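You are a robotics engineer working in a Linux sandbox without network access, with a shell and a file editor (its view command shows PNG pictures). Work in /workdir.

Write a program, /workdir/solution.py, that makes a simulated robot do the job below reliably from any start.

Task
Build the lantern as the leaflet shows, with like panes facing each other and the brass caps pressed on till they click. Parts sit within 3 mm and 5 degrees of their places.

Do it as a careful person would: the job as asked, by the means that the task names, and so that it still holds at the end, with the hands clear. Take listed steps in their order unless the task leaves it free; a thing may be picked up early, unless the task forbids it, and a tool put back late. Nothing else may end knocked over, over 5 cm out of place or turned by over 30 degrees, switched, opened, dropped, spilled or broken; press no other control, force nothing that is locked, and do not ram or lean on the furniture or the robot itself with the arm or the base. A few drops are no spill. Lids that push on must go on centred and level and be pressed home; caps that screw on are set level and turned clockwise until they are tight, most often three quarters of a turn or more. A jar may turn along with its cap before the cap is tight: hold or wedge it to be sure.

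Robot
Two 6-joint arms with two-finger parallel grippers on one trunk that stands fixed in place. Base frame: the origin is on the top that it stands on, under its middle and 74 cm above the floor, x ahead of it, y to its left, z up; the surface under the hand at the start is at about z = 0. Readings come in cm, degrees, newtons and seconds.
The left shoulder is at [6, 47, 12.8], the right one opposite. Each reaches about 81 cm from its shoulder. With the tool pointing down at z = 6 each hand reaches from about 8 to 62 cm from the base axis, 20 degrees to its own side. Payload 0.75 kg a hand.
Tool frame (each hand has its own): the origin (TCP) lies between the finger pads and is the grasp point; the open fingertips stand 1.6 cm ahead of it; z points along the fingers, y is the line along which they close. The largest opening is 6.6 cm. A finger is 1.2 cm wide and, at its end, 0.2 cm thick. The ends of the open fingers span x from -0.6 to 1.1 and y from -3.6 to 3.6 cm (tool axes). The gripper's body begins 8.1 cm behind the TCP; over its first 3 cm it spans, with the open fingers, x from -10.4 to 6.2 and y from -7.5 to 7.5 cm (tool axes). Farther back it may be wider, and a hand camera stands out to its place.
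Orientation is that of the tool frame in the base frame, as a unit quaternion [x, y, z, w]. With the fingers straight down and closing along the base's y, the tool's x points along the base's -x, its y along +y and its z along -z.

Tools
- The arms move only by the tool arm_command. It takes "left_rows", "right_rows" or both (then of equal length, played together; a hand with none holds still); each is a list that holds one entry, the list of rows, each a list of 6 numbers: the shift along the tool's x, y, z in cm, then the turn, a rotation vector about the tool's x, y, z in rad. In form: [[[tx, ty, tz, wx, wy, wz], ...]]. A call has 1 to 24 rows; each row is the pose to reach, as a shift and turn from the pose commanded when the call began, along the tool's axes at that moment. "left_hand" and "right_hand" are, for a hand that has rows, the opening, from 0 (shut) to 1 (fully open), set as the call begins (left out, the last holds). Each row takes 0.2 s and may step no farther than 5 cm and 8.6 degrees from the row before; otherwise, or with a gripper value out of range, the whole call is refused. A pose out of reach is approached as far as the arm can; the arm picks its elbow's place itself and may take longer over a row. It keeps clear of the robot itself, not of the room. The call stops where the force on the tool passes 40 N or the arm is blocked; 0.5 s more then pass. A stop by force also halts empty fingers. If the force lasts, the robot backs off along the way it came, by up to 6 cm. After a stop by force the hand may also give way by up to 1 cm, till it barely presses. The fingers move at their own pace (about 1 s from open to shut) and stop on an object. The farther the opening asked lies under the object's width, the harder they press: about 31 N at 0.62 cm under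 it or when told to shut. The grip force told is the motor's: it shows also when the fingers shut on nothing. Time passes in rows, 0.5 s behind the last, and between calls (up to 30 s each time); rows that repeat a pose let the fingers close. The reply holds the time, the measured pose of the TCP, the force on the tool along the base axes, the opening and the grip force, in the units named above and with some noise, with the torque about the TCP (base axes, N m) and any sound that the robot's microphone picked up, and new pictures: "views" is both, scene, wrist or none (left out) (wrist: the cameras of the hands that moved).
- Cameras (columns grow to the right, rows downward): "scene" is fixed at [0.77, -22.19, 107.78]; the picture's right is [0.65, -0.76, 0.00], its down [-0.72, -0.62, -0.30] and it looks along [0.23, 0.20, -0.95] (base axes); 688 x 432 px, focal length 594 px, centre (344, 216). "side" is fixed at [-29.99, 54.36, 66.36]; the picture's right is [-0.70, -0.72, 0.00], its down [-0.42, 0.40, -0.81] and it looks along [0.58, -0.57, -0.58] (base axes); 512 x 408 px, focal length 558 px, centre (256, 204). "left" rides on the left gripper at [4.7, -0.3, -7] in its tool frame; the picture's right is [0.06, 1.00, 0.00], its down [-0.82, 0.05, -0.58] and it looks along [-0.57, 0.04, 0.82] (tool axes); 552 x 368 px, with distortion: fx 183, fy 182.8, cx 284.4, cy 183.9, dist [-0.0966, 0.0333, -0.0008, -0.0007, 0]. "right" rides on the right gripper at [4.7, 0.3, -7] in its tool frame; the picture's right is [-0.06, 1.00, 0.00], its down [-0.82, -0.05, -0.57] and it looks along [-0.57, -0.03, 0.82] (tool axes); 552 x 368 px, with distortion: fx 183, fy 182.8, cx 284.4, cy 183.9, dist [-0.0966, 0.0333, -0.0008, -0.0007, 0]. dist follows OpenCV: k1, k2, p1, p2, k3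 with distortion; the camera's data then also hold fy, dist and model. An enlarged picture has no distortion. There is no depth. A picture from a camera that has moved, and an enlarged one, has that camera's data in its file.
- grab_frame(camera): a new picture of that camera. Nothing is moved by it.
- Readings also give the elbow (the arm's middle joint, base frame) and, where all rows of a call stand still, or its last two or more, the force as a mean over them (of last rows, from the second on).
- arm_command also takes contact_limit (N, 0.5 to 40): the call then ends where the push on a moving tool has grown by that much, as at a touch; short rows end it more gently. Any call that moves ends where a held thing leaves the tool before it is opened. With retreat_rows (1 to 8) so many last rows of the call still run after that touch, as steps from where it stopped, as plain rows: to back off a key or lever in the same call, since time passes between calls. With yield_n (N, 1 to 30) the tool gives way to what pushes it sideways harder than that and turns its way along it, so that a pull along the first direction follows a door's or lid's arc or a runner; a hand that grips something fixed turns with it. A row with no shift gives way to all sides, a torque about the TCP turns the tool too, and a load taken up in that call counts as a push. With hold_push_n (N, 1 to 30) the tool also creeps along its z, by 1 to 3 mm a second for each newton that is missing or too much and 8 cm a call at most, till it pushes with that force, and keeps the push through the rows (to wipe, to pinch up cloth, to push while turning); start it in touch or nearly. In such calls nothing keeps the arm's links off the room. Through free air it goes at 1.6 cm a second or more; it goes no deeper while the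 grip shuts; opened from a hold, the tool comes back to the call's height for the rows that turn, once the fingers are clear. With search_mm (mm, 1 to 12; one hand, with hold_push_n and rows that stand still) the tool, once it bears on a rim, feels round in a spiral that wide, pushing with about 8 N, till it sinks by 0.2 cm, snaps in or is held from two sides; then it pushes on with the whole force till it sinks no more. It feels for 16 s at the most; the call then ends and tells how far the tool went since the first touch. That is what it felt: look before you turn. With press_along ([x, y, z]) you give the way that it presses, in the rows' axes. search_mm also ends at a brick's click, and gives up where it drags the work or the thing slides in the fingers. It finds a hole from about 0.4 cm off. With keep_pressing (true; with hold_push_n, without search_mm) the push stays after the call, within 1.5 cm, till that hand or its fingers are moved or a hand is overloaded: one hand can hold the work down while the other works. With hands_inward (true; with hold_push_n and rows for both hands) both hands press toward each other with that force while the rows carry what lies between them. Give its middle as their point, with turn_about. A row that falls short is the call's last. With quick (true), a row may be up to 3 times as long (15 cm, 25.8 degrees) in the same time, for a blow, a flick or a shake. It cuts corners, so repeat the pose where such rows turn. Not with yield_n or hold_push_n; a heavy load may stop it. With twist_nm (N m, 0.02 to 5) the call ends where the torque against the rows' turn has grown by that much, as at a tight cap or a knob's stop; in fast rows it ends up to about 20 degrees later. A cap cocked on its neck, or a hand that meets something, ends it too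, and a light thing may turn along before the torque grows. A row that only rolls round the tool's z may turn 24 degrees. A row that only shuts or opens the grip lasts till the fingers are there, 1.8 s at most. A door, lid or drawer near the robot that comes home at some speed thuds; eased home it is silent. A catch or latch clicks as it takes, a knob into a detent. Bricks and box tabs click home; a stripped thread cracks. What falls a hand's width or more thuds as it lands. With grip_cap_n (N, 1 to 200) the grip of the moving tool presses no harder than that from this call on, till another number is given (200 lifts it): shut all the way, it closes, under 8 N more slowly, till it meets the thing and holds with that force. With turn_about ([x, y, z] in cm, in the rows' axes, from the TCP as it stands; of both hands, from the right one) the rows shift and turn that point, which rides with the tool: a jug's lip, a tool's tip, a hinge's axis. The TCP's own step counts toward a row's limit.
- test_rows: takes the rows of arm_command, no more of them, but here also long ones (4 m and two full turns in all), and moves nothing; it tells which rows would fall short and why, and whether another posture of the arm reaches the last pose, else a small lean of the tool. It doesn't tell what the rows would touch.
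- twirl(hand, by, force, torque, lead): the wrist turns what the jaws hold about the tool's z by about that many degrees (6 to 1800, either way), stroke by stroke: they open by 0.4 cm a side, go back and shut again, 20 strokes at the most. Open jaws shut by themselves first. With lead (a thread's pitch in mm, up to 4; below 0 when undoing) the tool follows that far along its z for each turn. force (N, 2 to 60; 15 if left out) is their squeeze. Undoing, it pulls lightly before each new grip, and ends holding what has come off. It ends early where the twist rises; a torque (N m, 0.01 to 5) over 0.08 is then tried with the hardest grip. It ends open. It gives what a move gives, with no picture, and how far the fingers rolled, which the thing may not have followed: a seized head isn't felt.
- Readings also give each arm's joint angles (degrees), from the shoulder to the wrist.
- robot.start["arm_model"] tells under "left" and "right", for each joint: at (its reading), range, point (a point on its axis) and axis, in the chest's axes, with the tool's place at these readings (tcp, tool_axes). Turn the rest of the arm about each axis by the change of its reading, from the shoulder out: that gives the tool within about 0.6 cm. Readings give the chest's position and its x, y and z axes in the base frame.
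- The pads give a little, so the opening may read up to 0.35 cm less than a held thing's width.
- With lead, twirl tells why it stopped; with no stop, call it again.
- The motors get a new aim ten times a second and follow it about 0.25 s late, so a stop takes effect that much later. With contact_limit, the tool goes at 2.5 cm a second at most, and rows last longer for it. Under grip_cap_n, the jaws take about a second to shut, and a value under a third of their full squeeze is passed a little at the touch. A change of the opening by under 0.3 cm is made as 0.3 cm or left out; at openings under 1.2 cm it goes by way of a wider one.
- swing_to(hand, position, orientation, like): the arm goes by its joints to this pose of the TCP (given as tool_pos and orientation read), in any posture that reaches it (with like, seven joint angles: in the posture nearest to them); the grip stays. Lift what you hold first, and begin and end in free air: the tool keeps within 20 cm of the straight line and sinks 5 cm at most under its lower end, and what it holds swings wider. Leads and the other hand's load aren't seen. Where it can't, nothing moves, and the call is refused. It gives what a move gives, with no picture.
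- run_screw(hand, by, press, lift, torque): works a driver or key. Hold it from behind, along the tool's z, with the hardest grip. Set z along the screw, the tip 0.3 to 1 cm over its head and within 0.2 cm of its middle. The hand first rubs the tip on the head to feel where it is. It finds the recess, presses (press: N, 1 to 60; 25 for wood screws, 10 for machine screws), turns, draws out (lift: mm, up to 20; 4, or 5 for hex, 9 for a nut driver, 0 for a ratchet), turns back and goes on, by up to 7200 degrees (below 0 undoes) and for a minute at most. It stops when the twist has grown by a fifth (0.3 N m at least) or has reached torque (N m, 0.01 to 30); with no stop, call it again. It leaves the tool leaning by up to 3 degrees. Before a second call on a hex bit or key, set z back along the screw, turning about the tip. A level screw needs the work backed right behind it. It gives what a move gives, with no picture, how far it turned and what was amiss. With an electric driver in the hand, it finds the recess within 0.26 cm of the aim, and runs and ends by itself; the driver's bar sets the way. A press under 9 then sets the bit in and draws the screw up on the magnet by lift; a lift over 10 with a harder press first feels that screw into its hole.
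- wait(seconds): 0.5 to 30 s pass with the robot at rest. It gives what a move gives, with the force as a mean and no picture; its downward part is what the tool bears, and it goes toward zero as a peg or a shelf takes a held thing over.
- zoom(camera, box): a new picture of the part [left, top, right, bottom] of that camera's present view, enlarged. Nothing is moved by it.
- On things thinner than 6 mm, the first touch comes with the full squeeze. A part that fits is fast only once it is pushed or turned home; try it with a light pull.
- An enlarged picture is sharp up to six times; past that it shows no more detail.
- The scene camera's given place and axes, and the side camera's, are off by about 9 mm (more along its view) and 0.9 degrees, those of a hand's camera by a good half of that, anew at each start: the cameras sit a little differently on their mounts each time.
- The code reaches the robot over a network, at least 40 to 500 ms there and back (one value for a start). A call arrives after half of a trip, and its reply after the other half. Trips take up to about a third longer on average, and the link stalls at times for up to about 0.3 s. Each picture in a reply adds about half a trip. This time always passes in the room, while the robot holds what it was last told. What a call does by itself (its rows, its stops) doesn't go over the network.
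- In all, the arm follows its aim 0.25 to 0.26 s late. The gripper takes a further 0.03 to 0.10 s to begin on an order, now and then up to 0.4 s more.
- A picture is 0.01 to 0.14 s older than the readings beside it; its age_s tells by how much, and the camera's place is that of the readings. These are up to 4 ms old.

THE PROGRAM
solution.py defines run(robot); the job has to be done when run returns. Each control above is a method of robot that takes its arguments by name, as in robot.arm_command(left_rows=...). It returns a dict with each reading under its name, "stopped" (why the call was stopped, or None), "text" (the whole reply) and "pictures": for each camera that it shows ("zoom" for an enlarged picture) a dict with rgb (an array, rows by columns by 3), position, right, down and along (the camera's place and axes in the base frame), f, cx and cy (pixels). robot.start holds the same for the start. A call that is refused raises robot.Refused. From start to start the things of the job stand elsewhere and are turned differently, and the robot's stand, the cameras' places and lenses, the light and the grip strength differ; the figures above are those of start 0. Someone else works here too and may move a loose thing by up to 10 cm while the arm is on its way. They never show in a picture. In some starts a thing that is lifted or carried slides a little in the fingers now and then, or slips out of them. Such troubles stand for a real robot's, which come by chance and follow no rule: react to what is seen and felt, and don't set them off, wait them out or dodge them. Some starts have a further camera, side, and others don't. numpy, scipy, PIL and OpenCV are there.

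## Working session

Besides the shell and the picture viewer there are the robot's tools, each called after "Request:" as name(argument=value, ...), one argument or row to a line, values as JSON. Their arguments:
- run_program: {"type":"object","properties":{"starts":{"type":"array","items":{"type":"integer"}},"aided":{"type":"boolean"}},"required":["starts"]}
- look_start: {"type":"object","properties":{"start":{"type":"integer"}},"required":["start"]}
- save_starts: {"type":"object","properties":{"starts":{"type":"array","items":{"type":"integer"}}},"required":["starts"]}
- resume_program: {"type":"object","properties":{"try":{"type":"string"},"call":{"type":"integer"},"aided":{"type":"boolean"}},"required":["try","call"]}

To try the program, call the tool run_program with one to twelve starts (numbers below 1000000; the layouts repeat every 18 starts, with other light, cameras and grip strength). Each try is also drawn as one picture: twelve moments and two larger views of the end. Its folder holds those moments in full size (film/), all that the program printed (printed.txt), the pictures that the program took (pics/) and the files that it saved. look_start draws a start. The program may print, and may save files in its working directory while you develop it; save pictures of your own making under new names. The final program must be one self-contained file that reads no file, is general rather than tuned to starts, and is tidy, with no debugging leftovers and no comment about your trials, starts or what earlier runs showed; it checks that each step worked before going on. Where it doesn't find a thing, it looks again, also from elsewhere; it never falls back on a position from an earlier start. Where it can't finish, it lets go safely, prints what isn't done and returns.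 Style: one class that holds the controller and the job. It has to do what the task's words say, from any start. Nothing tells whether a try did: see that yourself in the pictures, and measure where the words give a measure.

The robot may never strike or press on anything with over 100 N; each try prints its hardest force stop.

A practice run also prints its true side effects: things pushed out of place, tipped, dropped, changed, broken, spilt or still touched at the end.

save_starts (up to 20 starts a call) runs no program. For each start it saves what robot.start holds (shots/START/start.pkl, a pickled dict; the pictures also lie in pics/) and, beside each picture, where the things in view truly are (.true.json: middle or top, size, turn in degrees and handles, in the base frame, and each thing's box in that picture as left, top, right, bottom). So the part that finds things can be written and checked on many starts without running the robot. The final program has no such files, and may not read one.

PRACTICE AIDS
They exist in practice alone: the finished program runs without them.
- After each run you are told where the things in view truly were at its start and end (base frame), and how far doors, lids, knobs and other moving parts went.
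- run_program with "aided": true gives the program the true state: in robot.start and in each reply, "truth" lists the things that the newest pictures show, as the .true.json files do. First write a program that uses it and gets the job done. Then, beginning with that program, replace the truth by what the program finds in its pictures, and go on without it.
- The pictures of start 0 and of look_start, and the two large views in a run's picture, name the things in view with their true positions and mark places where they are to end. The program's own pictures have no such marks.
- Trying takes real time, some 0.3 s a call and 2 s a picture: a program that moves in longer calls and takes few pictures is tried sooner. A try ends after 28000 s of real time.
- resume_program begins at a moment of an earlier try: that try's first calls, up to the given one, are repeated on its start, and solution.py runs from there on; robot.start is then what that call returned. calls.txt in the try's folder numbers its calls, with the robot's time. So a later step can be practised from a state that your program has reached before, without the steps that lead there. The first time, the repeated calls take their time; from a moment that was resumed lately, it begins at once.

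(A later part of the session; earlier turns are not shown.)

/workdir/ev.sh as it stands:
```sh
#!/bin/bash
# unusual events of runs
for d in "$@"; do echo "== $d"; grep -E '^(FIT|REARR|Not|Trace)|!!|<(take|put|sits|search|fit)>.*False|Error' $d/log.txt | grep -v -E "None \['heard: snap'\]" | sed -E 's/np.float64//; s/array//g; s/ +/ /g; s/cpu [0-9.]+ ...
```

Request:
run_program(
  starts=[209,210,211,212,213,214,215,216,217,218,219,220],
  aided=true,
)

```text
start 209: the program ran to its end; ended at 1110 s after 567 calls; force stops 0; side effects: none; picture: runs/036_start209/film.png
truly, at the start (base frame, cm): battery candle middle [21.6, -2.1, 4.4], turned -149.0 degrees; grooved post middle [42.0, 33.0, 8.8], turned -90.0 degrees; grooved post middle [42.0, 26.5, 8.8], turned -90.0 degrees; grooved post middle [42.0, 20.0, 8.8], turned -90.0 degrees; grooved post middle [42.0, 13.5, 8.8], turned -90.0 degrees; orange resin pane middle [41.0, -19.5, 6.6], turned 0.0 degrees; teal resin pane middle [41.0, -25.7, 6.6], turned 0.0 degrees; orange resin pane middle [41.0, -31.9, 6.6], turned 0.0 degrees; teal resin pane middle [41.0, -38.1, 6.6], turned 0.0 degrees; lantern top frame middle [28.0, 25.0, 3.0], turned -90.0 degrees; lantern lid middle [13.6, -14.6, 2.1], turned 97.0 degrees; brass cap middle [45.7, -45.0, 1.0], turned -135.0 degrees; brass cap middle [33.8, -30.6, 2.4], turned 173.0 degrees; brass cap middle [36.3, -13.1, 2.5], turned -127.0 degrees; brass cap middle [49.5, -32.0, 1.0], turned -111.0 degrees; lantern base middle [33.5, -3.0, 2.9], turned -90.0 degrees
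truly, at the end (base frame, cm): battery candle middle [33.5, -2.9, 5.5], turned -132.0 degrees; grooved post middle [28.5, 2.0, 9.8], turned -90.0 degrees; grooved post middle [38.5, -8.0, 9.8], turned 90.0 degrees; grooved post middle [28.5, -8.0, 9.8], turned 0.0 degrees; grooved post middle [38.5, 2.0, 9.8], turned 180.0 degrees; orange resin pane middle [33.5, 2.0, 9.4], turned 0.0 degrees; teal resin pane middle [38.5, -3.0, 9.4], turned 90.0 degrees; orange resin pane middle [33.4, -8.0, 9.4], turned 1.0 degrees; teal resin pane middle [28.5, -3.0, 9.4], turned 90.0 degrees; lantern top frame middle [33.5, -2.9, 15.4], turned 90.0 degrees; lantern lid middle [33.5, -2.9, 17.4], turned -133.0 degrees; brass cap middle [28.5, -8.0, 17.1], turned -47.0 degrees; brass cap middle [38.5, -8.0, 17.1], turned 147.0 degrees; brass cap middle [38.5, 2.0, 17.1], turned 172.0 degrees; brass cap middle [28.5, 2.0, 17.1], turned 176.0 degrees; red t-shirt middle [61.8, 37.7, 3.1], its own corners (two of the hem, then the upper outer ends) [[69.5, 38.4, 0.1], [62.3, 37.4, 0.1], [56.7, 47.8, 0.1], [67.2, 30.2, 0.1]], the middle of its top edge [53.3, 40.1, 0.5], 20% lying open
['The lantern is built.'] snaps 4 cpu 263

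start 210: the program ran to its end; ended at 1086 s after 623 calls; force stops 0; side effects: none; picture: runs/036_start210/film.png
truly, at the start (base frame, cm): battery candle middle [17.4, 4.7, 4.5], turned 93.0 degrees; grooved post middle [37.0, 33.0, 8.8], turned -90.0 degrees; grooved post middle [37.0, 26.5, 8.8], turned -90.0 degrees; grooved post middle [37.0, 20.0, 8.8], turned -90.0 degrees; grooved post middle [37.0, 13.5, 8.8], turned -90.0 degrees; orange resin pane middle [36.0, -19.5, 6.6], turned 0.0 degrees; teal resin pane middle [36.0, -25.7, 6.6], turned 0.0 degrees; orange resin pane middle [36.0, -31.9, 6.6], turned 0.0 degrees; teal resin pane middle [36.0, -38.1, 6.6], turned 0.0 degrees; lantern top frame middle [23.0, 25.0, 3.0], turned -90.0 degrees; lantern lid middle [9.4, -18.4, 2.1], turned -169.0 degrees; brass cap middle [27.0, -31.9, 2.4], turned -27.0 degrees; brass cap middle [28.1, -25.2, 2.4], turned 178.0 degrees; brass cap middle [11.4, -2.3, 1.0], turned -123.0 degrees; brass cap middle [25.4, -47.6, 0.9], turned 168.0 degrees; lantern base middle [28.5, -3.0, 2.9], turned -90.0 degrees
truly, at the end (base frame, cm): battery candle middle [28.5, -2.9, 5.5], turned 142.0 degrees; grooved post middle [23.5, 2.0, 9.8], turned -90.0 degrees; grooved post middle [33.5, 2.0, 9.8], turned 180.0 degrees; grooved post middle [33.5, -8.0, 9.8], turned 89.0 degrees; grooved post middle [23.5, -8.0, 9.8], turned 0.0 degrees; orange resin pane middle [28.6, 2.0, 9.4], turned 0.0 degrees; teal resin pane middle [33.6, -2.9, 9.4], turned 90.0 degrees; orange resin pane middle [28.5, -8.0, 9.4], turned 0.0 degrees; teal resin pane middle [23.5, -2.9, 9.4], turned 90.0 degrees; lantern top frame middle [28.5, -3.0, 15.4],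 turned 90.0 degrees; lantern lid middle [28.6, -2.9, 17.4], turned -132.0 degrees; brass cap middle [33.5, -8.0, 17.1], turned 7.0 degrees; brass cap middle [23.5, -8.0, 17.1], turned 59.0 degrees; brass cap middle [23.5, 2.0, 17.1], turned 18.0 degrees; brass cap middle [33.5, 2.0, 17.1], turned 121.0 degrees; red t-shirt middle [56.8, 37.7, 3.1], its own corners (two of the hem, then the upper outer ends) [[64.5, 38.4, 0.1], [57.3, 37.4, 0.1], [51.7, 47.8, 0.1], [62.2, 30.2, 0.1]], the middle of its top edge [48.3, 40.1, 0.5], 20% lying open
['The lantern is built.'] snaps 4 cpu 270

start 211: the program ran to its end; ended at 1215 s after 617 calls; force stops 0; side effects: none; picture: runs/036_start211/film.png
truly, at the start (base frame, cm): battery candle middle [15.1, -7.8, 3.0], turned -64.0 degrees; grooved post middle [42.0, 28.0, 8.8], turned -90.0 degrees; grooved post middle [42.0, 21.5, 8.8], turned -90.0 degrees; grooved post middle [42.0, 15.0, 8.8], turned -90.0 degrees; grooved post middle [42.0, 8.5, 8.8], turned -90.0 degrees; orange resin pane middle [41.0, -24.5, 6.6], turned 0.0 degrees; teal resin pane middle [41.0, -30.7, 6.6], turned 0.0 degrees; orange resin pane middle [41.0, -36.9, 6.6], turned 0.0 degrees; teal resin pane middle [41.0, -43.1, 6.6], turned 0.0 degrees; lantern top frame middle [28.0, 20.0, 3.0], turned -90.0 degrees; lantern lid middle [26.1, -43.4, 3.5], turned -106.0 degrees; brass cap middle [26.3, 4.7, 2.4], turned 80.0 degrees; brass cap middle [23.7, -6.6, 2.5], turned -40.0 degrees; brass cap middle [13.5, -32.0, 0.9], turned 86.0 degrees; brass cap middle [50.0, -44.5, 1.0], turned -168.0 degrees; lantern base middle [33.5, -8.0, 2.9], turned -90.0 degrees
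truly, at the end (base frame, cm): battery candle middle [33.6, -8.0, 5.5], turned -37.0 degrees; grooved post middle [38.5, -13.0, 9.8], turned 90.0 degrees; grooved post middle [28.5, -3.0, 9.8], turned -91.0 degrees; grooved post middle [38.5, -2.9, 9.8], turned -180.0 degrees; grooved post middle [28.5, -13.0, 9.8], turned 0.0 degrees; orange resin pane middle [33.5, -2.9, 9.4], turned 0.0 degrees; teal resin pane middle [38.5, -7.9, 9.4], turned 90.0 degrees; orange resin pane middle [33.6, -12.9, 9.4], turned 0.0 degrees; teal resin pane middle [28.5, -8.0, 9.4], turned 90.0 degrees; lantern top frame middle [33.5, -8.0, 15.4], turned 90.0 degrees; lantern lid middle [33.6, -8.0, 17.4], turned 163.0 degrees; brass cap middle [28.5, -3.0, 17.1], turned 82.0 degrees; brass cap middle [28.5, -13.0, 17.1], turned -113.0 degrees; brass cap middle [38.5, -2.9, 17.1], turned -5.0 degrees; brass cap middle [38.5, -13.0, 17.2], turned -117.0 degrees; red t-shirt middle [61.7, 32.7, 3.1], its own corners (two of the hem, then the upper outer ends) [[69.5, 33.4, 0.1], [62.3, 32.4, 0.1], [56.7, 42.8, 0.1], [67.1, 25.2, 0.1]], the middle of its top edge [53.3, 35.1, 0.5], 20% lying open
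['The lantern is built.'] snaps 4 cpu 307

start 212: the program ran to its end; ended at 1544 s after 665 calls; force stops 0; side effects: none; picture: runs/036_start212/film.png
truly, at the start (base frame, cm): battery candle middle [19.7, -5.1, 3.0], turned -178.0 degrees; grooved post middle [47.0, 33.0, 8.8], turned -90.0 degrees; grooved post middle [47.0, 26.5, 8.8], turned -90.0 degrees; grooved post middle [47.0, 20.0, 8.8], turned -90.0 degrees; grooved post middle [47.0, 13.5, 8.8], turned -90.0 degrees; orange resin pane middle [46.0, -19.5, 6.6], turned 0.0 degrees; teal resin pane middle [46.0, -25.7, 6.6], turned 0.0 degrees; orange resin pane middle [46.0, -31.9, 6.6], turned 0.0 degrees; teal resin pane middle [46.0, -38.1, 6.6], turned 0.0 degrees; lantern top frame middle [33.0, 25.0, 3.0], turned -90.0 degrees; lantern lid middle [25.9, -37.1, 3.5], turned -127.0 degrees; brass cap middle [19.4, -13.0, 1.0], turned 88.0 degrees; brass cap middle [45.2, -45.4, 1.0], turned 60.0 degrees; brass cap middle [21.0, -26.2, 1.0], turned 5.0 degrees; brass cap middle [23.1, -12.0, 1.0], turned 177.0 degrees; lantern base middle [38.5, -3.0, 2.9], turned -90.0 degrees
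truly, at the end (base frame, cm): battery candle middle [38.5, -2.9, 5.5], turned -161.0 degrees; grooved post middle [43.5, -8.0, 9.8], turned 90.0 degrees; grooved post middle [33.5, -8.0, 9.8], turned 0.0 degrees; grooved post middle [33.5, 2.1, 9.8], turned -90.0 degrees; grooved post middle [43.5, 2.0, 9.8], turned 180.0 degrees; orange resin pane middle [38.5, 2.0, 9.4], turned 0.0 degrees; teal resin pane middle [43.5, -3.0, 9.4], turned 90.0 degrees; orange resin pane middle [38.5, -8.0, 9.4], turned -1.0 degrees; teal resin pane middle [33.5, -3.0, 9.4], turned 90.0 degrees; lantern top frame middle [38.5, -2.9, 15.4], turned 90.0 degrees; lantern lid middle [38.6, -2.9, 17.4], turned 54.0 degrees; brass cap middle [33.5, 2.1, 17.1], turned -136.0 degrees; brass cap middle [33.5, -7.9, 17.1], turned 62.0 degrees; brass cap middle [43.5, -8.0, 17.1], turned 4.0 degrees; brass cap middle [43.5, 2.0, 17.1], turned -137.0 degrees; red t-shirt middle [66.8, 37.7, 3.1], its own corners (two of the hem, then the upper outer ends) [[74.5, 38.4, 0.1], [67.3, 37.4, 0.1], [61.7, 47.8, 0.1], [72.2, 30.2, 0.1]], the middle of its top edge [58.3, 40.1, 0.5], 20% lying open
['The lantern is built.'] snaps 4 cpu 519

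start 213: the program ran to its end; ended at 1148 s after 542 calls; force stops 0; side effects: none; picture: runs/036_start213/film.png
truly, at the start (base frame, cm): battery candle middle [29.7, 12.2, 4.4], turned 36.0 degrees; grooved post middle [37.0, 33.0, 8.8], turned -90.0 degrees; grooved post middle [37.0, 26.5, 8.8], turned -90.0 degrees; grooved post middle [37.0, 20.0, 8.8], turned -90.0 degrees; grooved post middle [37.0, 13.5, 8.8], turned -90.0 degrees; orange resin pane middle [36.0, -19.5, 6.6], turned 0.0 degrees; teal resin pane middle [36.0, -25.7, 6.6], turned 0.0 degrees; orange resin pane middle [36.0, -31.9, 6.6], turned 0.0 degrees; teal resin pane middle [36.0, -38.1, 6.6], turned 0.0 degrees; lantern top frame middle [23.0, 25.0, 3.0], turned -90.0 degrees; lantern lid middle [31.9, -46.3, 2.4], turned 117.0 degrees; brass cap middle [17.3, -37.7, 2.4], turned 56.0 degrees; brass cap middle [44.4, -32.7, 1.0], turned 131.0 degrees; brass cap middle [28.9, -27.4, 2.4], turned -22.0 degrees; brass cap middle [24.9, -26.3, 2.4], turned -22.0 degrees; lantern base middle [28.5, -3.0, 2.9], turned -90.0 degrees
truly, at the end (base frame, cm): battery candle middle [28.5, -2.9, 5.5], turned -11.0 degrees; grooved post middle [23.5, 2.0, 9.8], turned -90.0 degrees; grooved post middle [33.5, 2.0, 9.8], turned -180.0 degrees; grooved post middle [33.5, -8.0, 9.8], turned 89.0 degrees; grooved post middle [23.5, -7.9, 9.8], turned 0.0 degrees; orange resin pane middle [28.6, 2.0, 9.4], turned 0.0 degrees; teal resin pane middle [33.5, -3.0, 9.4], turned 90.0 degrees; orange resin pane middle [28.6, -7.9, 9.4], turned 0.0 degrees; teal resin pane middle [23.5, -2.9, 9.4], turned 90.0 degrees; lantern top frame middle [28.6, -3.0, 15.4],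 turned -90.0 degrees; lantern lid middle [28.6, -3.0, 17.4], turned 114.0 degrees; brass cap middle [23.5, 2.0, 17.1], turned -19.0 degrees; brass cap middle [23.6, -7.9, 17.1], turned 113.0 degrees; brass cap middle [33.5, 2.0, 17.1], turned 35.0 degrees; brass cap middle [33.5, -8.0, 17.1], turned -37.0 degrees; red t-shirt middle [56.7, 37.7, 3.1], its own corners (two of the hem, then the upper outer ends) [[64.5, 38.4, 0.1], [57.3, 37.4, 0.1], [51.6, 47.8, 0.1], [62.1, 30.2, 0.1]], the middle of its top edge [48.3, 40.1, 0.5], 20% lying open
['The lantern is built.'] snaps 4 cpu 237

start 214: the program ran to its end; ended at 1551 s after 728 calls; force stops 0; side effects: none; picture: runs/036_start214/film.png
truly, at the start (base frame, cm): battery candle middle [30.2, -21.1, 4.4], turned -48.0 degrees; grooved post middle [47.0, 33.0, 8.8], turned -90.0 degrees; grooved post middle [47.0, 26.5, 8.8], turned -90.0 degrees; grooved post middle [47.0, 20.0, 8.8], turned -90.0 degrees; grooved post middle [47.0, 13.5, 8.8], turned -90.0 degrees; orange resin pane middle [46.0, -19.5, 6.6], turned 0.0 degrees; teal resin pane middle [46.0, -25.7, 6.6], turned 0.0 degrees; orange resin pane middle [46.0, -31.9, 6.6], turned 0.0 degrees; teal resin pane middle [46.0, -38.1, 6.6], turned 0.0 degrees; lantern top frame middle [33.0, 25.0, 3.0], turned -90.0 degrees; lantern lid middle [22.9, -37.8, 3.2], turned -103.0 degrees; brass cap middle [24.4, -20.9, 2.4], turned 78.0 degrees; brass cap middle [49.4, -48.5, 0.9], turned 1.0 degrees; brass cap middle [28.5, -3.6, 2.5], turned -45.0 degrees; brass cap middle [41.5, 10.1, 2.4], turned -42.0 degrees; lantern base middle [38.5, -3.0, 2.9], turned -90.0 degrees
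truly, at the end (base frame, cm): battery candle middle [38.5, -2.9, 5.5], turned -49.0 degrees; grooved post middle [43.5, -8.0, 9.8], turned 90.0 degrees; grooved post middle [33.5, 2.0, 9.8], turned -90.0 degrees; grooved post middle [43.5, 2.0, 9.8], turned 179.0 degrees; orange resin pane middle [38.5, 2.0, 9.4], turned 0.0 degrees; teal resin pane middle [43.5, -3.0, 9.4], turned 91.0 degrees; orange resin pane middle [38.5, -8.0, 9.4], turned 0.0 degrees; teal resin pane middle [33.6, -3.1, 9.4], turned 90.0 degrees; lantern top frame middle [38.5, -3.0, 15.4], turned 90.0 degrees; lantern lid middle [22.8, -37.8, 3.1], turned -103.0 degrees; brass cap middle [33.5, -8.0, 17.1], turned -119.0 degrees; brass cap middle [43.5, 2.0, 17.1], turned 154.0 degrees; brass cap middle [43.5, -8.0, 17.1], turned -59.0 degrees; brass cap middle [33.5, 2.0, 17.1], turned 64.0 degrees; red t-shirt middle [66.8, 37.7, 3.1], its own corners (two of the hem, then the upper outer ends) [[74.5, 38.4, 0.1], [67.3, 37.4, 0.1], [61.7, 47.8, 0.1], [72.2, 30.2, 0.1]], the middle of its top edge [58.3, 40.1, 0.5], 20% lying open
['Not done: put the lid on.'] snaps 4 cpu 411

start 215: the program ran to its end; ended at 1299 s after 692 calls; force stops 1, the hardest at 50 N; side effects: none; picture: runs/036_start215/film.png
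truly, at the start (base frame, cm): battery candle middle [53.0, 17.0, 2.0], turned 93.0 degrees; grooved post middle [42.0, 28.0, 8.8], turned -90.0 degrees; grooved post middle [42.0, 21.5, 8.8], turned -90.0 degrees; grooved post middle [42.0, 15.0, 8.8], turned -90.0 degrees; grooved post middle [42.0, 8.5, 8.8], turned -90.0 degrees; orange resin pane middle [41.0, -24.5, 6.6], turned 0.0 degrees; teal resin pane middle [41.0, -30.7, 6.6], turned 0.0 degrees; orange resin pane middle [41.0, -36.9, 6.6], turned 0.0 degrees; teal resin pane middle [41.0, -43.1, 6.6], turned 0.0 degrees; lantern top frame middle [28.0, 20.0, 3.0], turned -90.0 degrees; lantern lid middle [23.5, -44.0, 3.5], turned 167.0 degrees; brass cap middle [47.4, -4.8, 2.4], turned 162.0 degrees; brass cap middle [28.9, 2.2, 2.5], turned 88.0 degrees; brass cap middle [18.0, -28.0, 0.9], turned -89.0 degrees; brass cap middle [44.7, -11.9, 2.4], turned 14.0 degrees; lantern base middle [33.5, -8.0, 2.9], turned -90.0 degrees
truly, at the end (base frame, cm): battery candle middle [33.6, -8.0, 5.5], turned -146.0 degrees; grooved post middle [38.5, -13.0, 9.8], turned 90.0 degrees; grooved post middle [28.5, -3.0, 9.8], turned -90.0 degrees; grooved post middle [38.5, -3.0, 9.8], turned -180.0 degrees; grooved post middle [28.5, -13.0, 9.8], turned 0.0 degrees; orange resin pane middle [33.6, -2.9, 9.4], turned 0.0 degrees; teal resin pane middle [38.6, -8.0, 9.4], turned 90.0 degrees; orange resin pane middle [33.6, -13.0, 9.4], turned 0.0 degrees; teal resin pane middle [28.5, -7.9, 9.4], turned 90.0 degrees; lantern top frame middle [33.5, -7.9, 15.4], turned 90.0 degrees; lantern lid middle [33.5, -7.9, 17.4], turned -12.0 degrees; brass cap middle [28.5, -3.0, 17.1], turned -109.0 degrees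; brass cap middle [38.5, -3.0, 17.1], turned 105.0 degrees; brass cap middle [28.5, -13.0, 17.1], turned 70.0 degrees; brass cap middle [38.5, -13.0, 17.1], turned 16.0 degrees; red t-shirt middle [61.8, 32.7, 3.1], its own corners (two of the hem, then the upper outer ends) [[69.5, 33.4, 0.1], [62.3, 32.4, 0.1], [56.7, 42.8, 0.1], [67.2, 25.2, 0.1]], the middle of its top edge [53.3, 35.1, 0.5], 20% lying open
['The lantern is built.'] snaps 4 cpu 398

start 216: the program ran to its end; ended at 977 s after 412 calls; force stops 0; side effects: none; picture: runs/036_start216/film.png
truly, at the start (base frame, cm): battery candle middle [31.7, 11.2, 4.4], turned 170.0 degrees; grooved post middle [37.0, 33.0, 8.8], turned -90.0 degrees; grooved post middle [37.0, 26.5, 8.8], turned -90.0 degrees; grooved post middle [37.0, 20.0, 8.8], turned -90.0 degrees; grooved post middle [37.0, 13.5, 8.8], turned -90.0 degrees; orange resin pane middle [36.0, -19.5, 6.6], turned 0.0 degrees; teal resin pane middle [36.0, -25.7, 6.6], turned 0.0 degrees; orange resin pane middle [36.0, -31.9, 6.6], turned 0.0 degrees; teal resin pane middle [36.0, -38.1, 6.6], turned 0.0 degrees; lantern top frame middle [23.0, 25.0, 3.0], turned -90.0 degrees; lantern lid middle [26.1, -19.9, 3.5], turned -175.0 degrees; brass cap middle [22.2, -40.4, 2.4], turned -150.0 degrees; brass cap middle [41.3, -44.7, 1.0], turned 62.0 degrees; brass cap middle [39.1, 6.7, 2.4], turned 16.0 degrees; brass cap middle [40.9, -2.8, 2.4], turned 50.0 degrees; lantern base middle [28.5, -3.0, 2.9], turned -90.0 degrees
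truly, at the end (base frame, cm): battery candle middle [28.5, -3.1, 5.5], turned -5.0 degrees; grooved post middle [23.5, 2.0, 9.8], turned -91.0 degrees; grooved post middle [33.5, 2.0, 9.8], turned 180.0 degrees; grooved post middle [33.5, -8.0, 9.8], turned 90.0 degrees; grooved post middle [23.5, -8.0, 9.8], turned 0.0 degrees; orange resin pane middle [28.5, 2.0, 9.4], turned 1.0 degrees; teal resin pane middle [34.6, -27.0, 7.8], turned 2.0 degrees; orange resin pane middle [36.0, -31.9, 6.6], turned 0.0 degrees; teal resin pane middle [36.0, -38.1, 6.6], turned 0.0 degrees; lantern top frame middle [23.0, 25.0, 3.0], turned -90.0 degrees; lantern lid middle [26.1, -19.9, 3.5], turned -175.0 degrees; brass cap middle [22.2, -40.4, 2.4], turned -150.0 degrees; brass cap middle [41.3, -44.7, 1.0], turned 62.0 degrees; brass cap middle [39.1, 6.7, 2.4], turned 16.0 degrees; brass cap middle [10.5, -20.8, 1.0], turned -134.0 degrees; red t-shirt middle [56.8, 37.7, 3.1], its own corners (two of the hem, then the upper outer ends) [[64.5, 38.4, 0.1], [57.3, 37.4, 0.1], [51.7, 47.8, 0.1], [62.2, 30.2, 0.1]], the middle of its top edge [48.3, 40.1, 0.5], 20% lying open
['Not done: slide in the panes, lay the top frame on, press the caps on, put the lid on.'] snaps 0 cpu 277

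start 217: the program ran to its end; ended at 1292 s after 639 calls; force stops 0; side effects: none; picture: runs/036_start217/film.png
truly, at the start (base frame, cm): battery candle middle [9.3, -13.3, 3.0], turned -14.0 degrees; grooved post middle [37.0, 33.0, 8.8], turned -90.0 degrees; grooved post middle [37.0, 26.5, 8.8], turned -90.0 degrees; grooved post middle [37.0, 20.0, 8.8], turned -90.0 degrees; grooved post middle [37.0, 13.5, 8.8], turned -90.0 degrees; orange resin pane middle [36.0, -19.5, 6.6], turned 0.0 degrees; teal resin pane middle [36.0, -25.7, 6.6], turned 0.0 degrees; orange resin pane middle [36.0, -31.9, 6.6], turned 0.0 degrees; teal resin pane middle [36.0, -38.1, 6.6], turned 0.0 degrees; lantern top frame middle [23.0, 25.0, 3.0], turned -90.0 degrees; lantern lid middle [23.7, -19.0, 3.5], turned 32.0 degrees; brass cap middle [37.4, -45.2, 1.0], turned -5.0 degrees; brass cap middle [14.3, -4.9, 2.4], turned -22.0 degrees; brass cap middle [28.4, 7.9, 2.4], turned 81.0 degrees; brass cap middle [15.6, -27.4, 2.4], turned 86.0 degrees; lantern base middle [28.5, -3.0, 2.9], turned -90.0 degrees
truly, at the end (base frame, cm): battery candle middle [28.5, -2.9, 5.5], turned 1.0 degrees; grooved post middle [23.5, 2.0, 9.8], turned -90.0 degrees; grooved post middle [33.5, 2.0, 9.8], turned -180.0 degrees; grooved post middle [33.5, -8.0, 9.8], turned 89.0 degrees; grooved post middle [23.5, -8.0, 9.8], turned 0.0 degrees; orange resin pane middle [28.5, 2.0, 9.4], turned 0.0 degrees; teal resin pane middle [33.5, -3.0, 9.4], turned 90.0 degrees; orange resin pane middle [28.4, -8.0, 9.4], turned 0.0 degrees; teal resin pane middle [23.5, -3.0, 9.4], turned 90.0 degrees; lantern top frame middle [28.5, -3.0, 15.4], turned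 -180.0 degrees; lantern lid middle [28.5, -2.9, 17.4], turned 7.0 degrees; brass cap middle [33.5, -8.0, 17.1], turned 102.0 degrees; brass cap middle [23.5, 2.0, 17.1], turned 172.0 degrees; brass cap middle [33.6, 2.0, 17.1], turned -179.0 degrees; brass cap middle [23.5, -8.0, 17.1], turned 150.0 degrees; red t-shirt middle [56.7, 37.7, 3.1], its own corners (two of the hem, then the upper outer ends) [[64.5, 38.4, 0.1], [57.3, 37.4, 0.1], [51.6, 47.8, 0.1], [62.1, 30.2, 0.1]], the middle of its top edge [48.3, 40.1, 0.5], 20% lying open
['The lantern is built.'] snaps 4 cpu 329

start 218: the program ran to its end; ended at 1094 s after 537 calls; force stops 0; side effects: none; picture: runs/036_start218/film.png
truly, at the start (base frame, cm): battery candle middle [25.6, -19.0, 4.5], turned 174.0 degrees; grooved post middle [42.0, 28.0, 8.8], turned -90.0 degrees; grooved post middle [42.0, 21.5, 8.8], turned -90.0 degrees; grooved post middle [42.0, 15.0, 8.8], turned -90.0 degrees; grooved post middle [42.0, 8.5, 8.8], turned -90.0 degrees; orange resin pane middle [41.0, -24.5, 6.6], turned 0.0 degrees; teal resin pane middle [41.0, -30.7, 6.6], turned 0.0 degrees; orange resin pane middle [41.0, -36.9, 6.6], turned 0.0 degrees; teal resin pane middle [41.0, -43.1, 6.6], turned 0.0 degrees; lantern top frame middle [28.0, 20.0, 3.0], turned -90.0 degrees; lantern lid middle [20.3, -38.4, 3.5], turned 41.0 degrees; brass cap middle [14.7, -1.4, 1.0], turned 13.0 degrees; brass cap middle [30.1, -34.3, 2.4], turned 71.0 degrees; brass cap middle [50.9, -35.5, 1.0], turned -23.0 degrees; brass cap middle [43.7, -18.6, 2.4], turned 43.0 degrees; lantern base middle [33.5, -8.0, 2.9], turned -90.0 degrees
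truly, at the end (base frame, cm): battery candle middle [33.5, -7.9, 5.5], turned 174.0 degrees; grooved post middle [38.5, -13.0, 9.8], turned 90.0 degrees; grooved post middle [28.5, -3.0, 9.8], turned -90.0 degrees; grooved post middle [38.5, -3.0, 9.8], turned 180.0 degrees; grooved post middle [28.5, -12.9, 9.8], turned 0.0 degrees; orange resin pane middle [33.6, -3.0, 9.4], turned 0.0 degrees; teal resin pane middle [38.5, -7.9, 9.4], turned -90.0 degrees; orange resin pane middle [33.6, -13.0, 9.4], turned 0.0 degrees; teal resin pane middle [28.6, -7.9, 9.4], turned 90.0 degrees; lantern top frame middle [33.6, -8.0, 15.4], turned 90.0 degrees; lantern lid middle [33.6, -8.0, 17.4], turned 154.0 degrees; brass cap middle [28.5, -3.0, 17.1], turned -18.0 degrees; brass cap middle [38.5, -13.0, 17.1], turned -125.0 degrees; brass cap middle [28.5, -12.9, 17.1], turned 127.0 degrees; brass cap middle [38.5, -3.0, 17.1], turned -125.0 degrees; red t-shirt middle [61.7, 32.7, 3.1], its own corners (two of the hem, then the upper outer ends) [[69.5, 33.4, 0.1], [62.3, 32.4, 0.1], [56.7, 42.8, 0.1], [67.1, 25.2, 0.1]], the middle of its top edge [53.3, 35.1, 0.5], 20% lying open
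['The lantern is built.'] snaps 4 cpu 281

start 219: the program ran to its end; ended at 1131 s after 623 calls; force stops 0; side effects: none; picture: runs/036_start219/film.png
truly, at the start (base frame, cm): battery candle middle [15.1, -25.4, 3.0], turned 6.0 degrees; grooved post middle [42.0, 28.0, 8.8], turned -90.0 degrees; grooved post middle [42.0, 21.5, 8.8], turned -90.0 degrees; grooved post middle [42.0, 15.0, 8.8], turned -90.0 degrees; grooved post middle [42.0, 8.5, 8.8], turned -90.0 degrees; orange resin pane middle [41.0, -24.5, 6.6], turned 0.0 degrees; teal resin pane middle [41.0, -30.7, 6.6], turned 0.0 degrees; orange resin pane middle [41.0, -36.9, 6.6], turned 0.0 degrees; teal resin pane middle [41.0, -43.1, 6.6], turned 0.0 degrees; lantern top frame middle [28.0, 20.0, 3.0], turned -90.0 degrees; lantern lid middle [23.5, -35.4, 3.5], turned -80.0 degrees; brass cap middle [47.3, -17.1, 2.4], turned 148.0 degrees; brass cap middle [42.9, -53.4, 0.9], turned -2.0 degrees; brass cap middle [21.8, -8.3, 2.4], turned 104.0 degrees; brass cap middle [50.2, -33.7, 1.0], turned -104.0 degrees; teal pen blank middle [65.5, 54.0, 1.0], turned 90.0 degrees
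truly, at the end (base frame, cm): battery candle middle [33.5, -8.0, 5.5], turned 20.0 degrees; grooved post middle [38.5, -13.0, 9.8], turned 90.0 degrees; grooved post middle [28.5, -3.0, 9.8], turned -90.0 degrees; grooved post middle [38.5, -3.0, 9.8], turned -180.0 degrees; grooved post middle [28.5, -13.0, 9.8], turned 0.0 degrees; orange resin pane middle [33.5, -3.0, 9.4], turned 0.0 degrees; teal resin pane middle [38.6, -8.0, 9.4], turned 90.0 degrees; orange resin pane middle [33.5, -13.0, 9.4], turned 0.0 degrees; teal resin pane middle [28.5, -8.0, 9.4], turned 90.0 degrees; lantern top frame middle [33.5, -7.9, 15.4], turned 90.0 degrees; lantern lid middle [33.6, -7.9, 17.4], turned -83.0 degrees; brass cap middle [38.5, -13.0, 17.1], turned 44.0 degrees; brass cap middle [38.5, -3.0, 17.1], turned -138.0 degrees; brass cap middle [28.5, -13.0, 17.1], turned -63.0 degrees; brass cap middle [28.5, -3.0, 17.1], turned 75.0 degrees; red t-shirt middle [61.8, 32.7, 3.1], its own corners (two of the hem, then the upper outer ends) [[69.5, 33.4, 0.1], [62.3, 32.4, 0.2], [56.7, 42.8, 0.1], [67.2, 25.2, 0.1]], the middle of its top edge [53.3, 35.1, 0.5], 20% lying open
['The lantern is built.'] snaps 4 cpu 326

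start 220: the program ran to its end; ended at 1178 s after 599 calls; force stops 0; side effects: none; picture: runs/036_start220/film.png
truly, at the start (base frame, cm): battery candle middle [28.6, 13.2, 4.4], turned 110.0 degrees; grooved post middle [37.0, 33.0, 8.8], turned -90.0 degrees; grooved post middle [37.0, 26.5, 8.8], turned -90.0 degrees; grooved post middle [37.0, 20.0, 8.8], turned -90.0 degrees; grooved post middle [37.0, 13.5, 8.8], turned -90.0 degrees; orange resin pane middle [36.0, -19.5, 6.6], turned 0.0 degrees; teal resin pane middle [36.0, -25.7, 6.6], turned 0.0 degrees; orange resin pane middle [36.0, -31.9, 6.6], turned 0.0 degrees; teal resin pane middle [36.0, -38.1, 6.6], turned 0.0 degrees; lantern top frame middle [23.0, 25.0, 3.0], turned -90.0 degrees; lantern lid middle [19.4, -29.5, 3.5], turned -6.0 degrees; brass cap middle [39.8, -3.5, 2.4], turned -162.0 degrees; brass cap middle [12.6, -27.1, 1.0], turned -61.0 degrees; brass cap middle [26.7, -40.1, 2.4], turned 89.0 degrees; brass cap middle [44.5, -41.8, 1.0], turned 26.0 degrees; lantern base middle [28.5, -3.0, 2.9], turned -90.0 degrees
truly, at the end (base frame, cm): battery candle middle [28.5, -3.0, 5.5], turned -86.0 degrees; grooved post middle [23.5, 2.0, 9.8], turned -90.0 degrees; grooved post middle [33.5, 2.0, 9.8], turned -180.0 degrees; grooved post middle [33.5, -8.0, 9.8], turned 90.0 degrees; grooved post middle [23.5, -8.0, 9.8], turned 0.0 degrees; orange resin pane middle [28.6, 2.0, 9.4], turned 0.0 degrees; teal resin pane middle [33.5, -3.0, 9.4], turned 90.0 degrees; orange resin pane middle [28.6, -8.0, 9.4], turned 0.0 degrees; teal resin pane middle [23.5, -3.0, 9.4], turned -90.0 degrees; lantern top frame middle [28.5, -2.9, 15.4],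 turned 90.0 degrees; lantern lid middle [28.5, -2.9, 17.4], turned 26.0 degrees; brass cap middle [23.5, -8.0, 17.1], turned 110.0 degrees; brass cap middle [23.5, 2.0, 17.1], turned -5.0 degrees; brass cap middle [33.5, 2.0, 17.1], turned -92.0 degrees; brass cap middle [33.5, -8.0, 17.1], turned 108.0 degrees; red t-shirt middle [56.8, 37.7, 3.1], its own corners (two of the hem, then the upper outer ends) [[64.5, 38.4, 0.1], [57.3, 37.4, 0.1], [51.7, 47.8, 0.1], [62.2, 30.2, 0.1]], the middle of its top edge [48.3, 40.1, 0.5], 20% lying open
['The lantern is built.'] snaps 4 cpu 307
```

```bash
cd /workdir; ./ev.sh runs/036_*
```

```text
== runs/036_start209
  [pane] <sits> t=589..589 -> False
== runs/036_start210
== runs/036_start211
  [post]REARRANGE post [ 8.5 36. 3.2] [ 8.5 36. 3.2] [0. 0. 1.] left
== runs/036_start212
  [post]REARRANGE post [ 8.5 36. 3.2] [ 8.5 36. 3.2] [0. 0. 1.] left
  [pane] <sits> t=859..859 -> False
  [cap]REARRANGE cap [-15.48 -9. 0.15] [ -2. -14. 1.4] [0. 0. 1.] r
== runs/036_start213
== runs/036_start214
  [] <search> t=111..338 -> False
  [post]REARRANGE post [ 8.5 36. 3.2] [ 8.5 36. 3.2] [0. 0. 1.] left
  [cap] <take> t=1183..1197 -> False
  [cap]REARRANGE cap [ 15.17 -47.86 0.96] [-10. -26. 2.3] [-1. 0. 0
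  [cap]REARRANGE cap [ -9.84 -25.95 2.24] [-10. -14. 1.4] [0. 0. 1.
  [cap] <search> t=1422..1541 -> False
  [cap] <fit> t=1422..1541 -> False
  [cap]Not done: put the lid on.
== runs/036_start215
  [candle]REARRANGE candle [16.62 24.86 1.85] [ 0. 16. 3.4] [-1. 0. 0.
  [candle] <sits> t=244..244 -> False
  [candle]REARRANGE cap [11.24 -3.83 1.37] [-10. -26. 1.4] [0. 0. 1.] 
  [candle]REARRANGE cap [13.98 3.25 1.48] [ -6. -20. 1.4] [0. 0. 1.] r
  [post]REARRANGE post [ 8.5 36. 3.2] [ 8.5 36. 3.2] [0. 0. 1.] left
  [cap] !! t=1179 stopped in row 1 (right hand): the force on the tool passed its limit at 50 N (the r
  [cap] <take> t=1153..1182 -> False
== runs/036_start216
  [candle]REARRANGE cap [12.47 0.16 1.41] [-18. -18. 0.] [0. 0. 1.] ri
  [pane] !! t=660 stopped in row 5 (right hand): the held thing left the tool; the commanded pose is no
  [pane] <put> t=658..661 -> False
  [pane] <search> t=661..956 -> False
  [pane] <fit> t=642..956 -> False
  [pane]Not done: slide in the panes, lay the top frame on, press th
== runs/036_start217
  [post] <put> t=277..357 -> False
  [frame] !! t=888 stopped in row 9 (left hand): the held thing left the tool; the commanded pose is now
== runs/036_start218
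  [post]REARRANGE post [ 8.5 36. 3.2] [ 8.5 36. 3.2] [0. 0. 1.] left
== runs/036_start219
  [post]REARRANGE post [ 8.5 36. 3.2] [ 8.5 36. 3.2] [0. 0. 1.] left
  [cap] <take> t=734..771 -> False
== runs/036_start220
  [candle]REARRANGE cap [11.3 -0.5 1.46] [-18. -18. 0.] [0. 0. 1.] rig
  [pane] !! t=715 stopped in row 9 (right hand): the held thing left the tool; the commanded pose is no
```

```bash
cd /workdir && grep -n -E 'likeliest lid|truth lid|<search>|<examine>' runs/036_start214/log.txt | cut -c1-200 | head -30; ls runs/036_start214/ov | grep -E 'lid|like' | head -20
```

```text
60:   likeliest lid 26 score 0.54 tint 0.79 [-15.66 -34.8    3.18] [-0.46  0.01  0.89] ['scene', 'right']
61:   likeliest lid 1 score 0.54 tint 0.79 [-15.66 -34.81   3.17] [-0.47  0.01  0.88] ['scene', 'right']
62:  <examine> t=111..118 cpu 5.0 -> False
65:   likeliest lid 13 score 0.16 tint 0.00 [-0.84 -0.31  7.63] [0.5  0.12 0.86] ['scene', 'right']
66:   likeliest lid 1 score 0.14 tint 0.00 [-0.81 -0.26  7.61] [0.52 0.13 0.85] ['scene', 'right']
67:  <examine> t=118..130 cpu 3.7 -> False
70:   likeliest lid 13 score 0.13 tint 0.00 [26.37 35.49  2.38] [-0.22  0.02  0.97] ['scene', 'left']
71:   likeliest lid 1 score 0.13 tint 0.00 [26.39 35.47  2.4 ] [-0.22  0.03  0.98] ['scene', 'left']
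72:  <examine> t=130..139 cpu 3.1 -> False
75:   likeliest lid 13 score 0.19 tint 0.00 [4.48 3.51 7.51] [0.62 0.06 0.79] ['scene', 'left']
76:   likeliest lid 1 score 0.17 tint 0.00 [4.54 3.53 7.66] [0.64 0.06 0.77] ['scene', 'left']
77:  <examine> t=139..150 cpu 3.7 -> False
80:   likeliest lid 13 score 0.14 tint 0.00 [26.02 35.62  2.73] [0.24 0.05 0.97] ['scene', 'left']
81:   likeliest lid 1 score 0.14 tint 0.00 [26.09 35.58  2.71] [0.2  0.05 0.98] ['scene', 'left']
82:  <examine> t=150..162 cpu 3.3 -> False
90:   likeliest lid 26 score 0.55 tint 0.79 [-15.65 -34.8    3.17] [-0.47  0.01  0.88] ['scene', 'right']
91:   likeliest lid 1 score 0.54 tint 0.79 [-15.65 -34.8    3.17] [-0.47  0.01  0.88] ['scene', 'right']
92:  <examine> t=175..181 cpu 5.1 -> False
115:   likeliest lid 23 score 0.52 tint 0.82 [-15.66 -34.81   3.13] [-0.48  0.01  0.88] ['scene', 'right']
116:   likeliest lid 1 score 0.53 tint 0.82 [-15.65 -34.81   3.14] [-0.48  0.01  0.88] ['scene', 'right']
117:  <examine> t=241..247 cpu 4.6 -> False
121:   likeliest lid 20 score 0.25 tint 0.73 [-15.39 -35.49   2.49] [-0.32 -0.17  0.93] ['right', 'left']
122:   likeliest lid 1 score 0.28 tint 0.73 [-15.45 -35.29   2.29] [-0.33 -0.16  0.93] ['right', 'left']
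123:  <examine> t=247..260 cpu 4.1 -> False
150:   likeliest lid 26 score 0.54 tint 0.79 [-15.66 -34.82   3.17] [-0.47  0.    0.88] ['scene', 'right']
151:   likeliest lid 1 score 0.54 tint 0.79 [-15.65 -34.81   3.16] [-0.48  0.    0.88] ['scene', 'right']
152:  <examine> t=313..318 cpu 4.8 -> False
155:   likeliest lid 13 score 0.13 tint 0.00 [-1.1  -0.26  6.99] [ 0.41 -0.15  0.9 ] ['scene', 'right']
156:   likeliest lid 1 score 0.12 tint 0.00 [-1.1  -0.32  7.02] [ 0.46 -0.13  0.88] ['scene', 'right']
157:  <examine> t=318..330 cpu 3.3 -> False
042_lid.jpg
045_lid.jpg
048_lid.jpg
051_lid.jpg
054_lid.jpg
060_lid.jpg
073_lid.jpg
076_lid.jpg
091_lid.jpg
094_lid.jpg
097_lid.jpg
208_lid.jpg
221_lid.jpg
236_lid.jpg
like041.pkl
like044.pkl
like047.pkl
like050.pkl
like053.pkl
like059.pkl
```

```bash
cd /workdir && cat src/c_edges.py
```

```text
# ---------------------------------------------------------------- edges in pictures

def make_view(picture, T, covariance):
    """An undistorted picture with the pose of its camera and the covariance of that pose."""
    rgb = picture["rgb"]
    return Record(rgb=rgb, image=cv2.GaussianBlur(np.sqrt(rgb.astype(np.float32) + 4), (0, 0), 0.7),
                  f=picture["f"], centre=np.array([picture["cx"], picture["cy"]], float),
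                  size=np.array(rgb.shape[1::-1]), T=T, covariance=covariance, maps={}, blockers=[], riders=[])


def camera_pose(picture):
    u, _, vt = np.linalg.svd(np.array([picture["right"], picture["down"], picture["along"]]).T)
    return pose(u @ vt, picture["position"])


def project(view, points):
    local = (points - view.T[:3, 3]) @ view.T[:3, :3]
    return local[..., :2] / np.maximum(local[..., 2:], 0.1) * view.f + view.centre


def in_picture(view, points, border=4):
    uv = project(view, points)
    ahead = (points - view.T[:3, 3]) @ view.T[:3, 2] > 1
    return ahead & ((uv > border) & (uv < view.size - border)).all(-1)


def unseen(view, points, bodies):
    """Which points are hidden by the bodies, by the view's own blockers or by what rides with its camera."""
    riders = [Record(shape=b.shape, T=view.T @ b.T) for b in view.riders]
    return hidden(view.T[:3, 3], points, bodies + view.blockers + riders)


def visible_edges(view, body, bodies, step=6.0, border=4):
    """Points on the body's outline and sharp edges that the view shows, and the edges' directions.

    Both are in the body's frame, and the points lie about step pixels apart.
    """
    edges = body.shape.edges
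    eye = apply(inverse(body.T), view.T[:3, 3])
    sight = eye - edges[:, :3]
    front, other = (sight * edges[:, 6:9]).sum(1) > 0, (sight * edges[:, 9:12]).sum(1) > 0
    edges = edges[(front != other) | (front & (edges[:, 12] > 0))]
    lengths = np.linalg.norm(edges[:, 3:6] - edges[:, :3], axis=1)
    points, index = along_edges(edges, np.ceil(lengths / 0.04).astype(int))
    directions = unit(edges[:, 3:6] - edges[:, :3])[index]
    world = apply(body.T, points)
    stride = project(view, world + 0.04 * directions @ body.T[:3, :3].T) - project(view, world)
    run = np.cumsum(np.linalg.norm(stride, axis=1) * in_picture(view, world, border)) // step
    keep = np.flatnonzero(np.diff(run, prepend=0) > 0)
    keep = keep[~unseen(view, world[keep], bodies)]
    return points[keep], directions[keep]


def edge_geometry(view, T, points, directions):
    """World points, their pixels, the edges' normals in the picture and how a shift moves them across."""
    world = apply(T, points)
    uv = project(view, world)
    tangent = unit(project(view, world + 0.01 * directions @ T[:3, :3].T) - uv)
    normal = np.c_[-tangent[:, 1], tangent[:, 0]]
    depth = np.maximum((world - view.T[:3, 3]) @ view.T[:3, 2], 0.1)
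    across = np.c_[normal * view.f, -(normal * (uv - view.centre)).sum(1)] / depth[:, None]
    return world, uv, normal, across @ view.T[:3, :3].T


def nearest_edge(view, uv, normal, reach):
    """Distance along the normal to the likeliest edge within about reach pixels, and its strength."""
    span = int(2 * reach + 2)
    across, along = np.arange(-span - 1, span + 2), np.arange(-2.0, 3.0)
    tangent = np.c_[normal[:, 1], -normal[:, 0]]
    grid = (uv[:, None, None] - 0.5 + across[:, None, None] * normal[:, None, None]
            + along[:, None] * tangent[:, None, None]).astype(np.float32).reshape(len(uv), -1, 2)
    colours = cv2.remap(view.image, grid[..., 0], grid[..., 1], cv2.INTER_LINEAR, borderMode=cv2.BORDER_REPLICATE)
    colours = colours.reshape(len(uv), len(across), len(along), 3).mean(2)
    slope = np.sqrt(((colours[:, 2:] - colours[:, :-2]) ** 2).mean(2)) / 2
    before, peak, after = slope[:, :-2], slope[:, 1:-1], slope[:, 2:]
    distance = across[2:-2] + np.clip((before - after) / np.minimum(before - 2 * peak + after, -1e-6) / 2, -1, 1)
    strength = ((peak > before) & (peak >= after) & (peak > 0.06)) * peak / (peak + 0.25)
    best = np.arange(len(uv)), (strength * np.exp(-0.5 * (distance / reach) ** 2)).argmax(1)
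    return distance[best], strength[best]


def colour_terms(rgb):
    """Logarithms of the green, and of the red and the blue as shares of the green."""
    logs = np.log(rgb.astype(np.float32) + 6)
    return logs[..., [1, 0, 2]] - logs[..., 1:2] * np.float32((0, 1, 1))


def tinted(view, tint, board_colour):
    """The pixels of a tint, judged against the colour that the board has in this camera."""
    if tint not in view.maps:
        light, red, blue = np.moveaxis(colour_terms(cv2.blur(view.rgb, (3, 3))) - board_colour, -1, 0)
        warm, reddish = blue < -0.28, red > 0.2 + 0.17 * np.minimum(-blue, 1)
        view.maps.update(brass=warm & ~reddish, orange=warm & reddish, teal=(red < -0.4) & (light > -2),
                         white=(blue > 0.1) & (red < -0.05) & (light > -0.15))
    return view.maps[tint]


def edge_maps(view, level):
    """Edge strength for eight directions of the normal, in the picture halved `level` times."""
    if level not in view.maps:
        image = view.image
        for _ in range(level):
            image = cv2.resize(cv2.GaussianBlur(image, (3, 3), 0), None, fx=0.5, fy=0.5, interpolation=cv2.INTER_AREA)
        gx, gy = cv2.Sobel(image, -1, 1, 0, scale=1 / 8), cv2.Sobel(image, -1, 0, 1, scale=1 / 8)
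        xx, xy, yy = [cv2.transform(a * b, np.full((1, 3), 1 / 3)) for a, b in ((gx, gx), (gx, gy), (gy, gy))]
        maps = []
        for a in np.arange(8) * np.pi / 8:
            c, s = float(np.cos(a)), float(np.sin(a))
            across = np.maximum(c * c * xx + 2 * c * s * xy + s * s * yy, 0)
            m = np.maximum(np.sqrt(across) - 1.5 * np.sqrt(np.maximum(xx + yy - across, 0)), 0)
            maps.append(cv2.GaussianBlur((255 * m / (m + 0.4)).astype(np.uint8), (3, 3), 0))
        view.maps[level] = np.array(maps)
    return view.maps[level]


def pixels_after(view, points, pivot, steps):
    """Where the points would show after each of the steps, which turn about the pivot."""
    R = view.T[:3, :3].T @ Rotation.from_rotvec(steps[:, 3:]).as_matrix()
    origin = (pivot + steps[:, :3] - view.T[:3, 3]) @ view.T[:3, :3]
    local = R.astype(np.float32) @ (points - pivot).T.astype(np.float32) + origin[:, :, None].astype(np.float32)
    return local[:, :2] * (view.f / np.maximum(local[:, 2:], 0.1)) + view.centre[:, None].astype(np.float32)


def cells(image, uv):
    """Rows and columns for stacks of pixel places, and which of them lie in the image."""
    u, v = uv.astype(np.int32).transpose(1, 0, 2)
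    inside = (u >= 0) & (u < image.shape[-1]) & (v >= 0) & (v < image.shape[-2])
    return v * inside, u * inside, inside


def breed(score, covariance, rng, tries=2000):
    """The best step by score(steps, scatter): steps are drawn, and the best scattered ever less."""
    values, vectors = np.linalg.eigh(covariance)
    root = vectors * np.sqrt(np.maximum(values, 0))
    draws = rng.normal(size=(tries, 6)) * rng.uniform(0.5, 1.5, (tries, 1))
    draws[0] = 0
    for scatter in (0.4, 0.25, 0.15, 0.08, 0.04, 0.0):
        total = score(draws @ root.T, scatter) * (1 - 0.005 * (draws ** 2).sum(1))
        best = draws[np.argsort(-total)[:40]]
        draws = np.vstack([best, np.repeat(best, 20, 0) + scatter * rng.normal(size=(800, 6))])
    return root @ best[0]


def search_edges(groups, pivot, covariance, rng):
    """The step that best lays edge points on edges. A group is a view, points and their normals."""
    groups = [(view, points, np.round(np.arctan2(n[:, 1], n[:, 0]) * 8 / np.pi).astype(int) % 8)
              for view, points, n in groups if len(points)]
    if not groups:
        return np.zeros(6)
    sample = rng.multivariate_normal(np.zeros(6), covariance, 60)
    widths = [np.median(pixels_after(view, points, pivot, sample).std(0).max(0)) for view, points, _ in groups]

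    def score(steps, scatter):
        total = np.zeros(len(steps))
        for (view, points, direction), width in zip(groups, widths):
            level = int(np.clip(np.round(np.log2(0.4 * scatter * width + 1e-3)), 0, 3))
            maps = edge_maps(view, level)
            row, column, inside = cells(maps, pixels_after(view, points, pivot, steps) / 2 ** level)
            total += np.where(inside, maps[direction, row, column], 15).sum(1)
        return total

    return breed(score, covariance, rng)


def search_shades(view, points, shades, pivot, covariance, rng):
    """The step that best makes the picture's brightness at the points follow their expected shades."""
    grey = view.image[..., :2].mean(2)
    blurred = {size: cv2.GaussianBlur(grey, (0, 0), size) for size in (2, 6)}
    uv = np.stack(np.meshgrid(*[np.arange(4, n + 8, 8) for n in view.size]), -1)
    rays = np.c_[(uv.reshape(-1, 2) - view.centre) / view.f, np.ones(uv.size // 2)]
    covered = hidden(np.zeros(3), 20 * rays, view.riders).reshape(uv.shape[:2])
    covered = cv2.dilate(covered.astype(np.uint8), np.ones((3, 3), np.uint8)) > 0

    def score(steps, scatter):
        row, column, inside = cells(grey, pixels_after(view, points, pivot, steps))
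        inside &= ~covered[row // 8, column // 8]
        weight = inside.astype(np.float32) / np.maximum(inside.sum(1, keepdims=True), 1)
        a, b = [x - (x * weight).sum(1, keepdims=True) for x in (blurred[6 if scatter > 0.2 else 2][row, column], shades)]
        agreement = (a * b * weight).sum(1) / np.sqrt((a * a * weight).sum(1) * (b * b * weight).sum(1) + 1e-6)
        return np.maximum(agreement, 0) * inside.mean(1) ** 0.25

    return breed(score, covariance, rng, 3000)


def adjust(views, bodies, free, reaches=(4, 3, 2, 1.5, 1.2)):
    """Fits the views' poses and those of the free bodies together to the edges in the pictures.

    Each of them has a pose T to start from and a prior with a covariance. They get their new T and
    its covariance `fitted`; each body gets the share of its edges that were found, and their number.
    """
    movers = views + free
    block = {id(m): slice(6 * k, 6 * k + 6) for k, m in enumerate(movers)}
    prior = np.zeros((6 * len(movers),) * 2)
    for m in movers:
        prior[block[id(m)], block[id(m)]] = np.linalg.inv(m.covariance + spread(1e-3, 1e-3))
    for turn, reach in enumerate(reaches):
        if turn in (0, 2):
            seen = [(v, b, *visible_edges(v, b, bodies)) for v in views for b in bodies]
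            seen = [entry for entry in seen if len(entry[2])]
        terms = []
        for view, body, points, directions in seen:
            world, uv, normal, across = edge_geometry(view, body.T, points, directions)
            J = np.zeros((len(uv), len(prior)))
            for m, sign in ((view, -1), (body, 1)):
                if id(m) in block:
                    J[:, block[id(m)]] = sign * np.c_[across, np.cross(world - m.T[:3, 3], across)]
            slack = np.hypot(0.6, 0.03 * np.linalg.norm(across, axis=1))
            terms.append((J, *nearest_edge(view, uv, normal, reach), slack))
        H, step = prior, np.zeros(len(prior))
        if terms:
            J, distance, strength, slack = [np.concatenate(column) for column in zip(*terms)]
            pull = prior @ np.concatenate([offset(m.prior, m.T) for m in movers])
            for _ in range(4):
                weight = 0.3 * strength / slack ** 2 / (1 + ((distance - J @ step) / (reach * slack)) ** 2) ** 2
                H = prior + J.T @ (J * weight[:, None])
                step = np.linalg.solve(H, pull + J.T @ (weight * distance))
        for m in movers:
            m.T = nudged(m.T, step[block[id(m)]])
    fitted = np.linalg.inv(H)
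    for m in movers:
        m.fitted = fitted[block[id(m)], block[id(m)]]
    for m in views + bodies:
        found = [strength * (abs(distance - J @ step) < 1.5 * slack)
                 for (J, distance, strength, slack), (v, b, _, _) in zip(terms, seen) if m is v or m is b]
        m.count = sum(map(len, found))
        m.match = sum(f.sum() for f in found) / max(m.count, 1)
```

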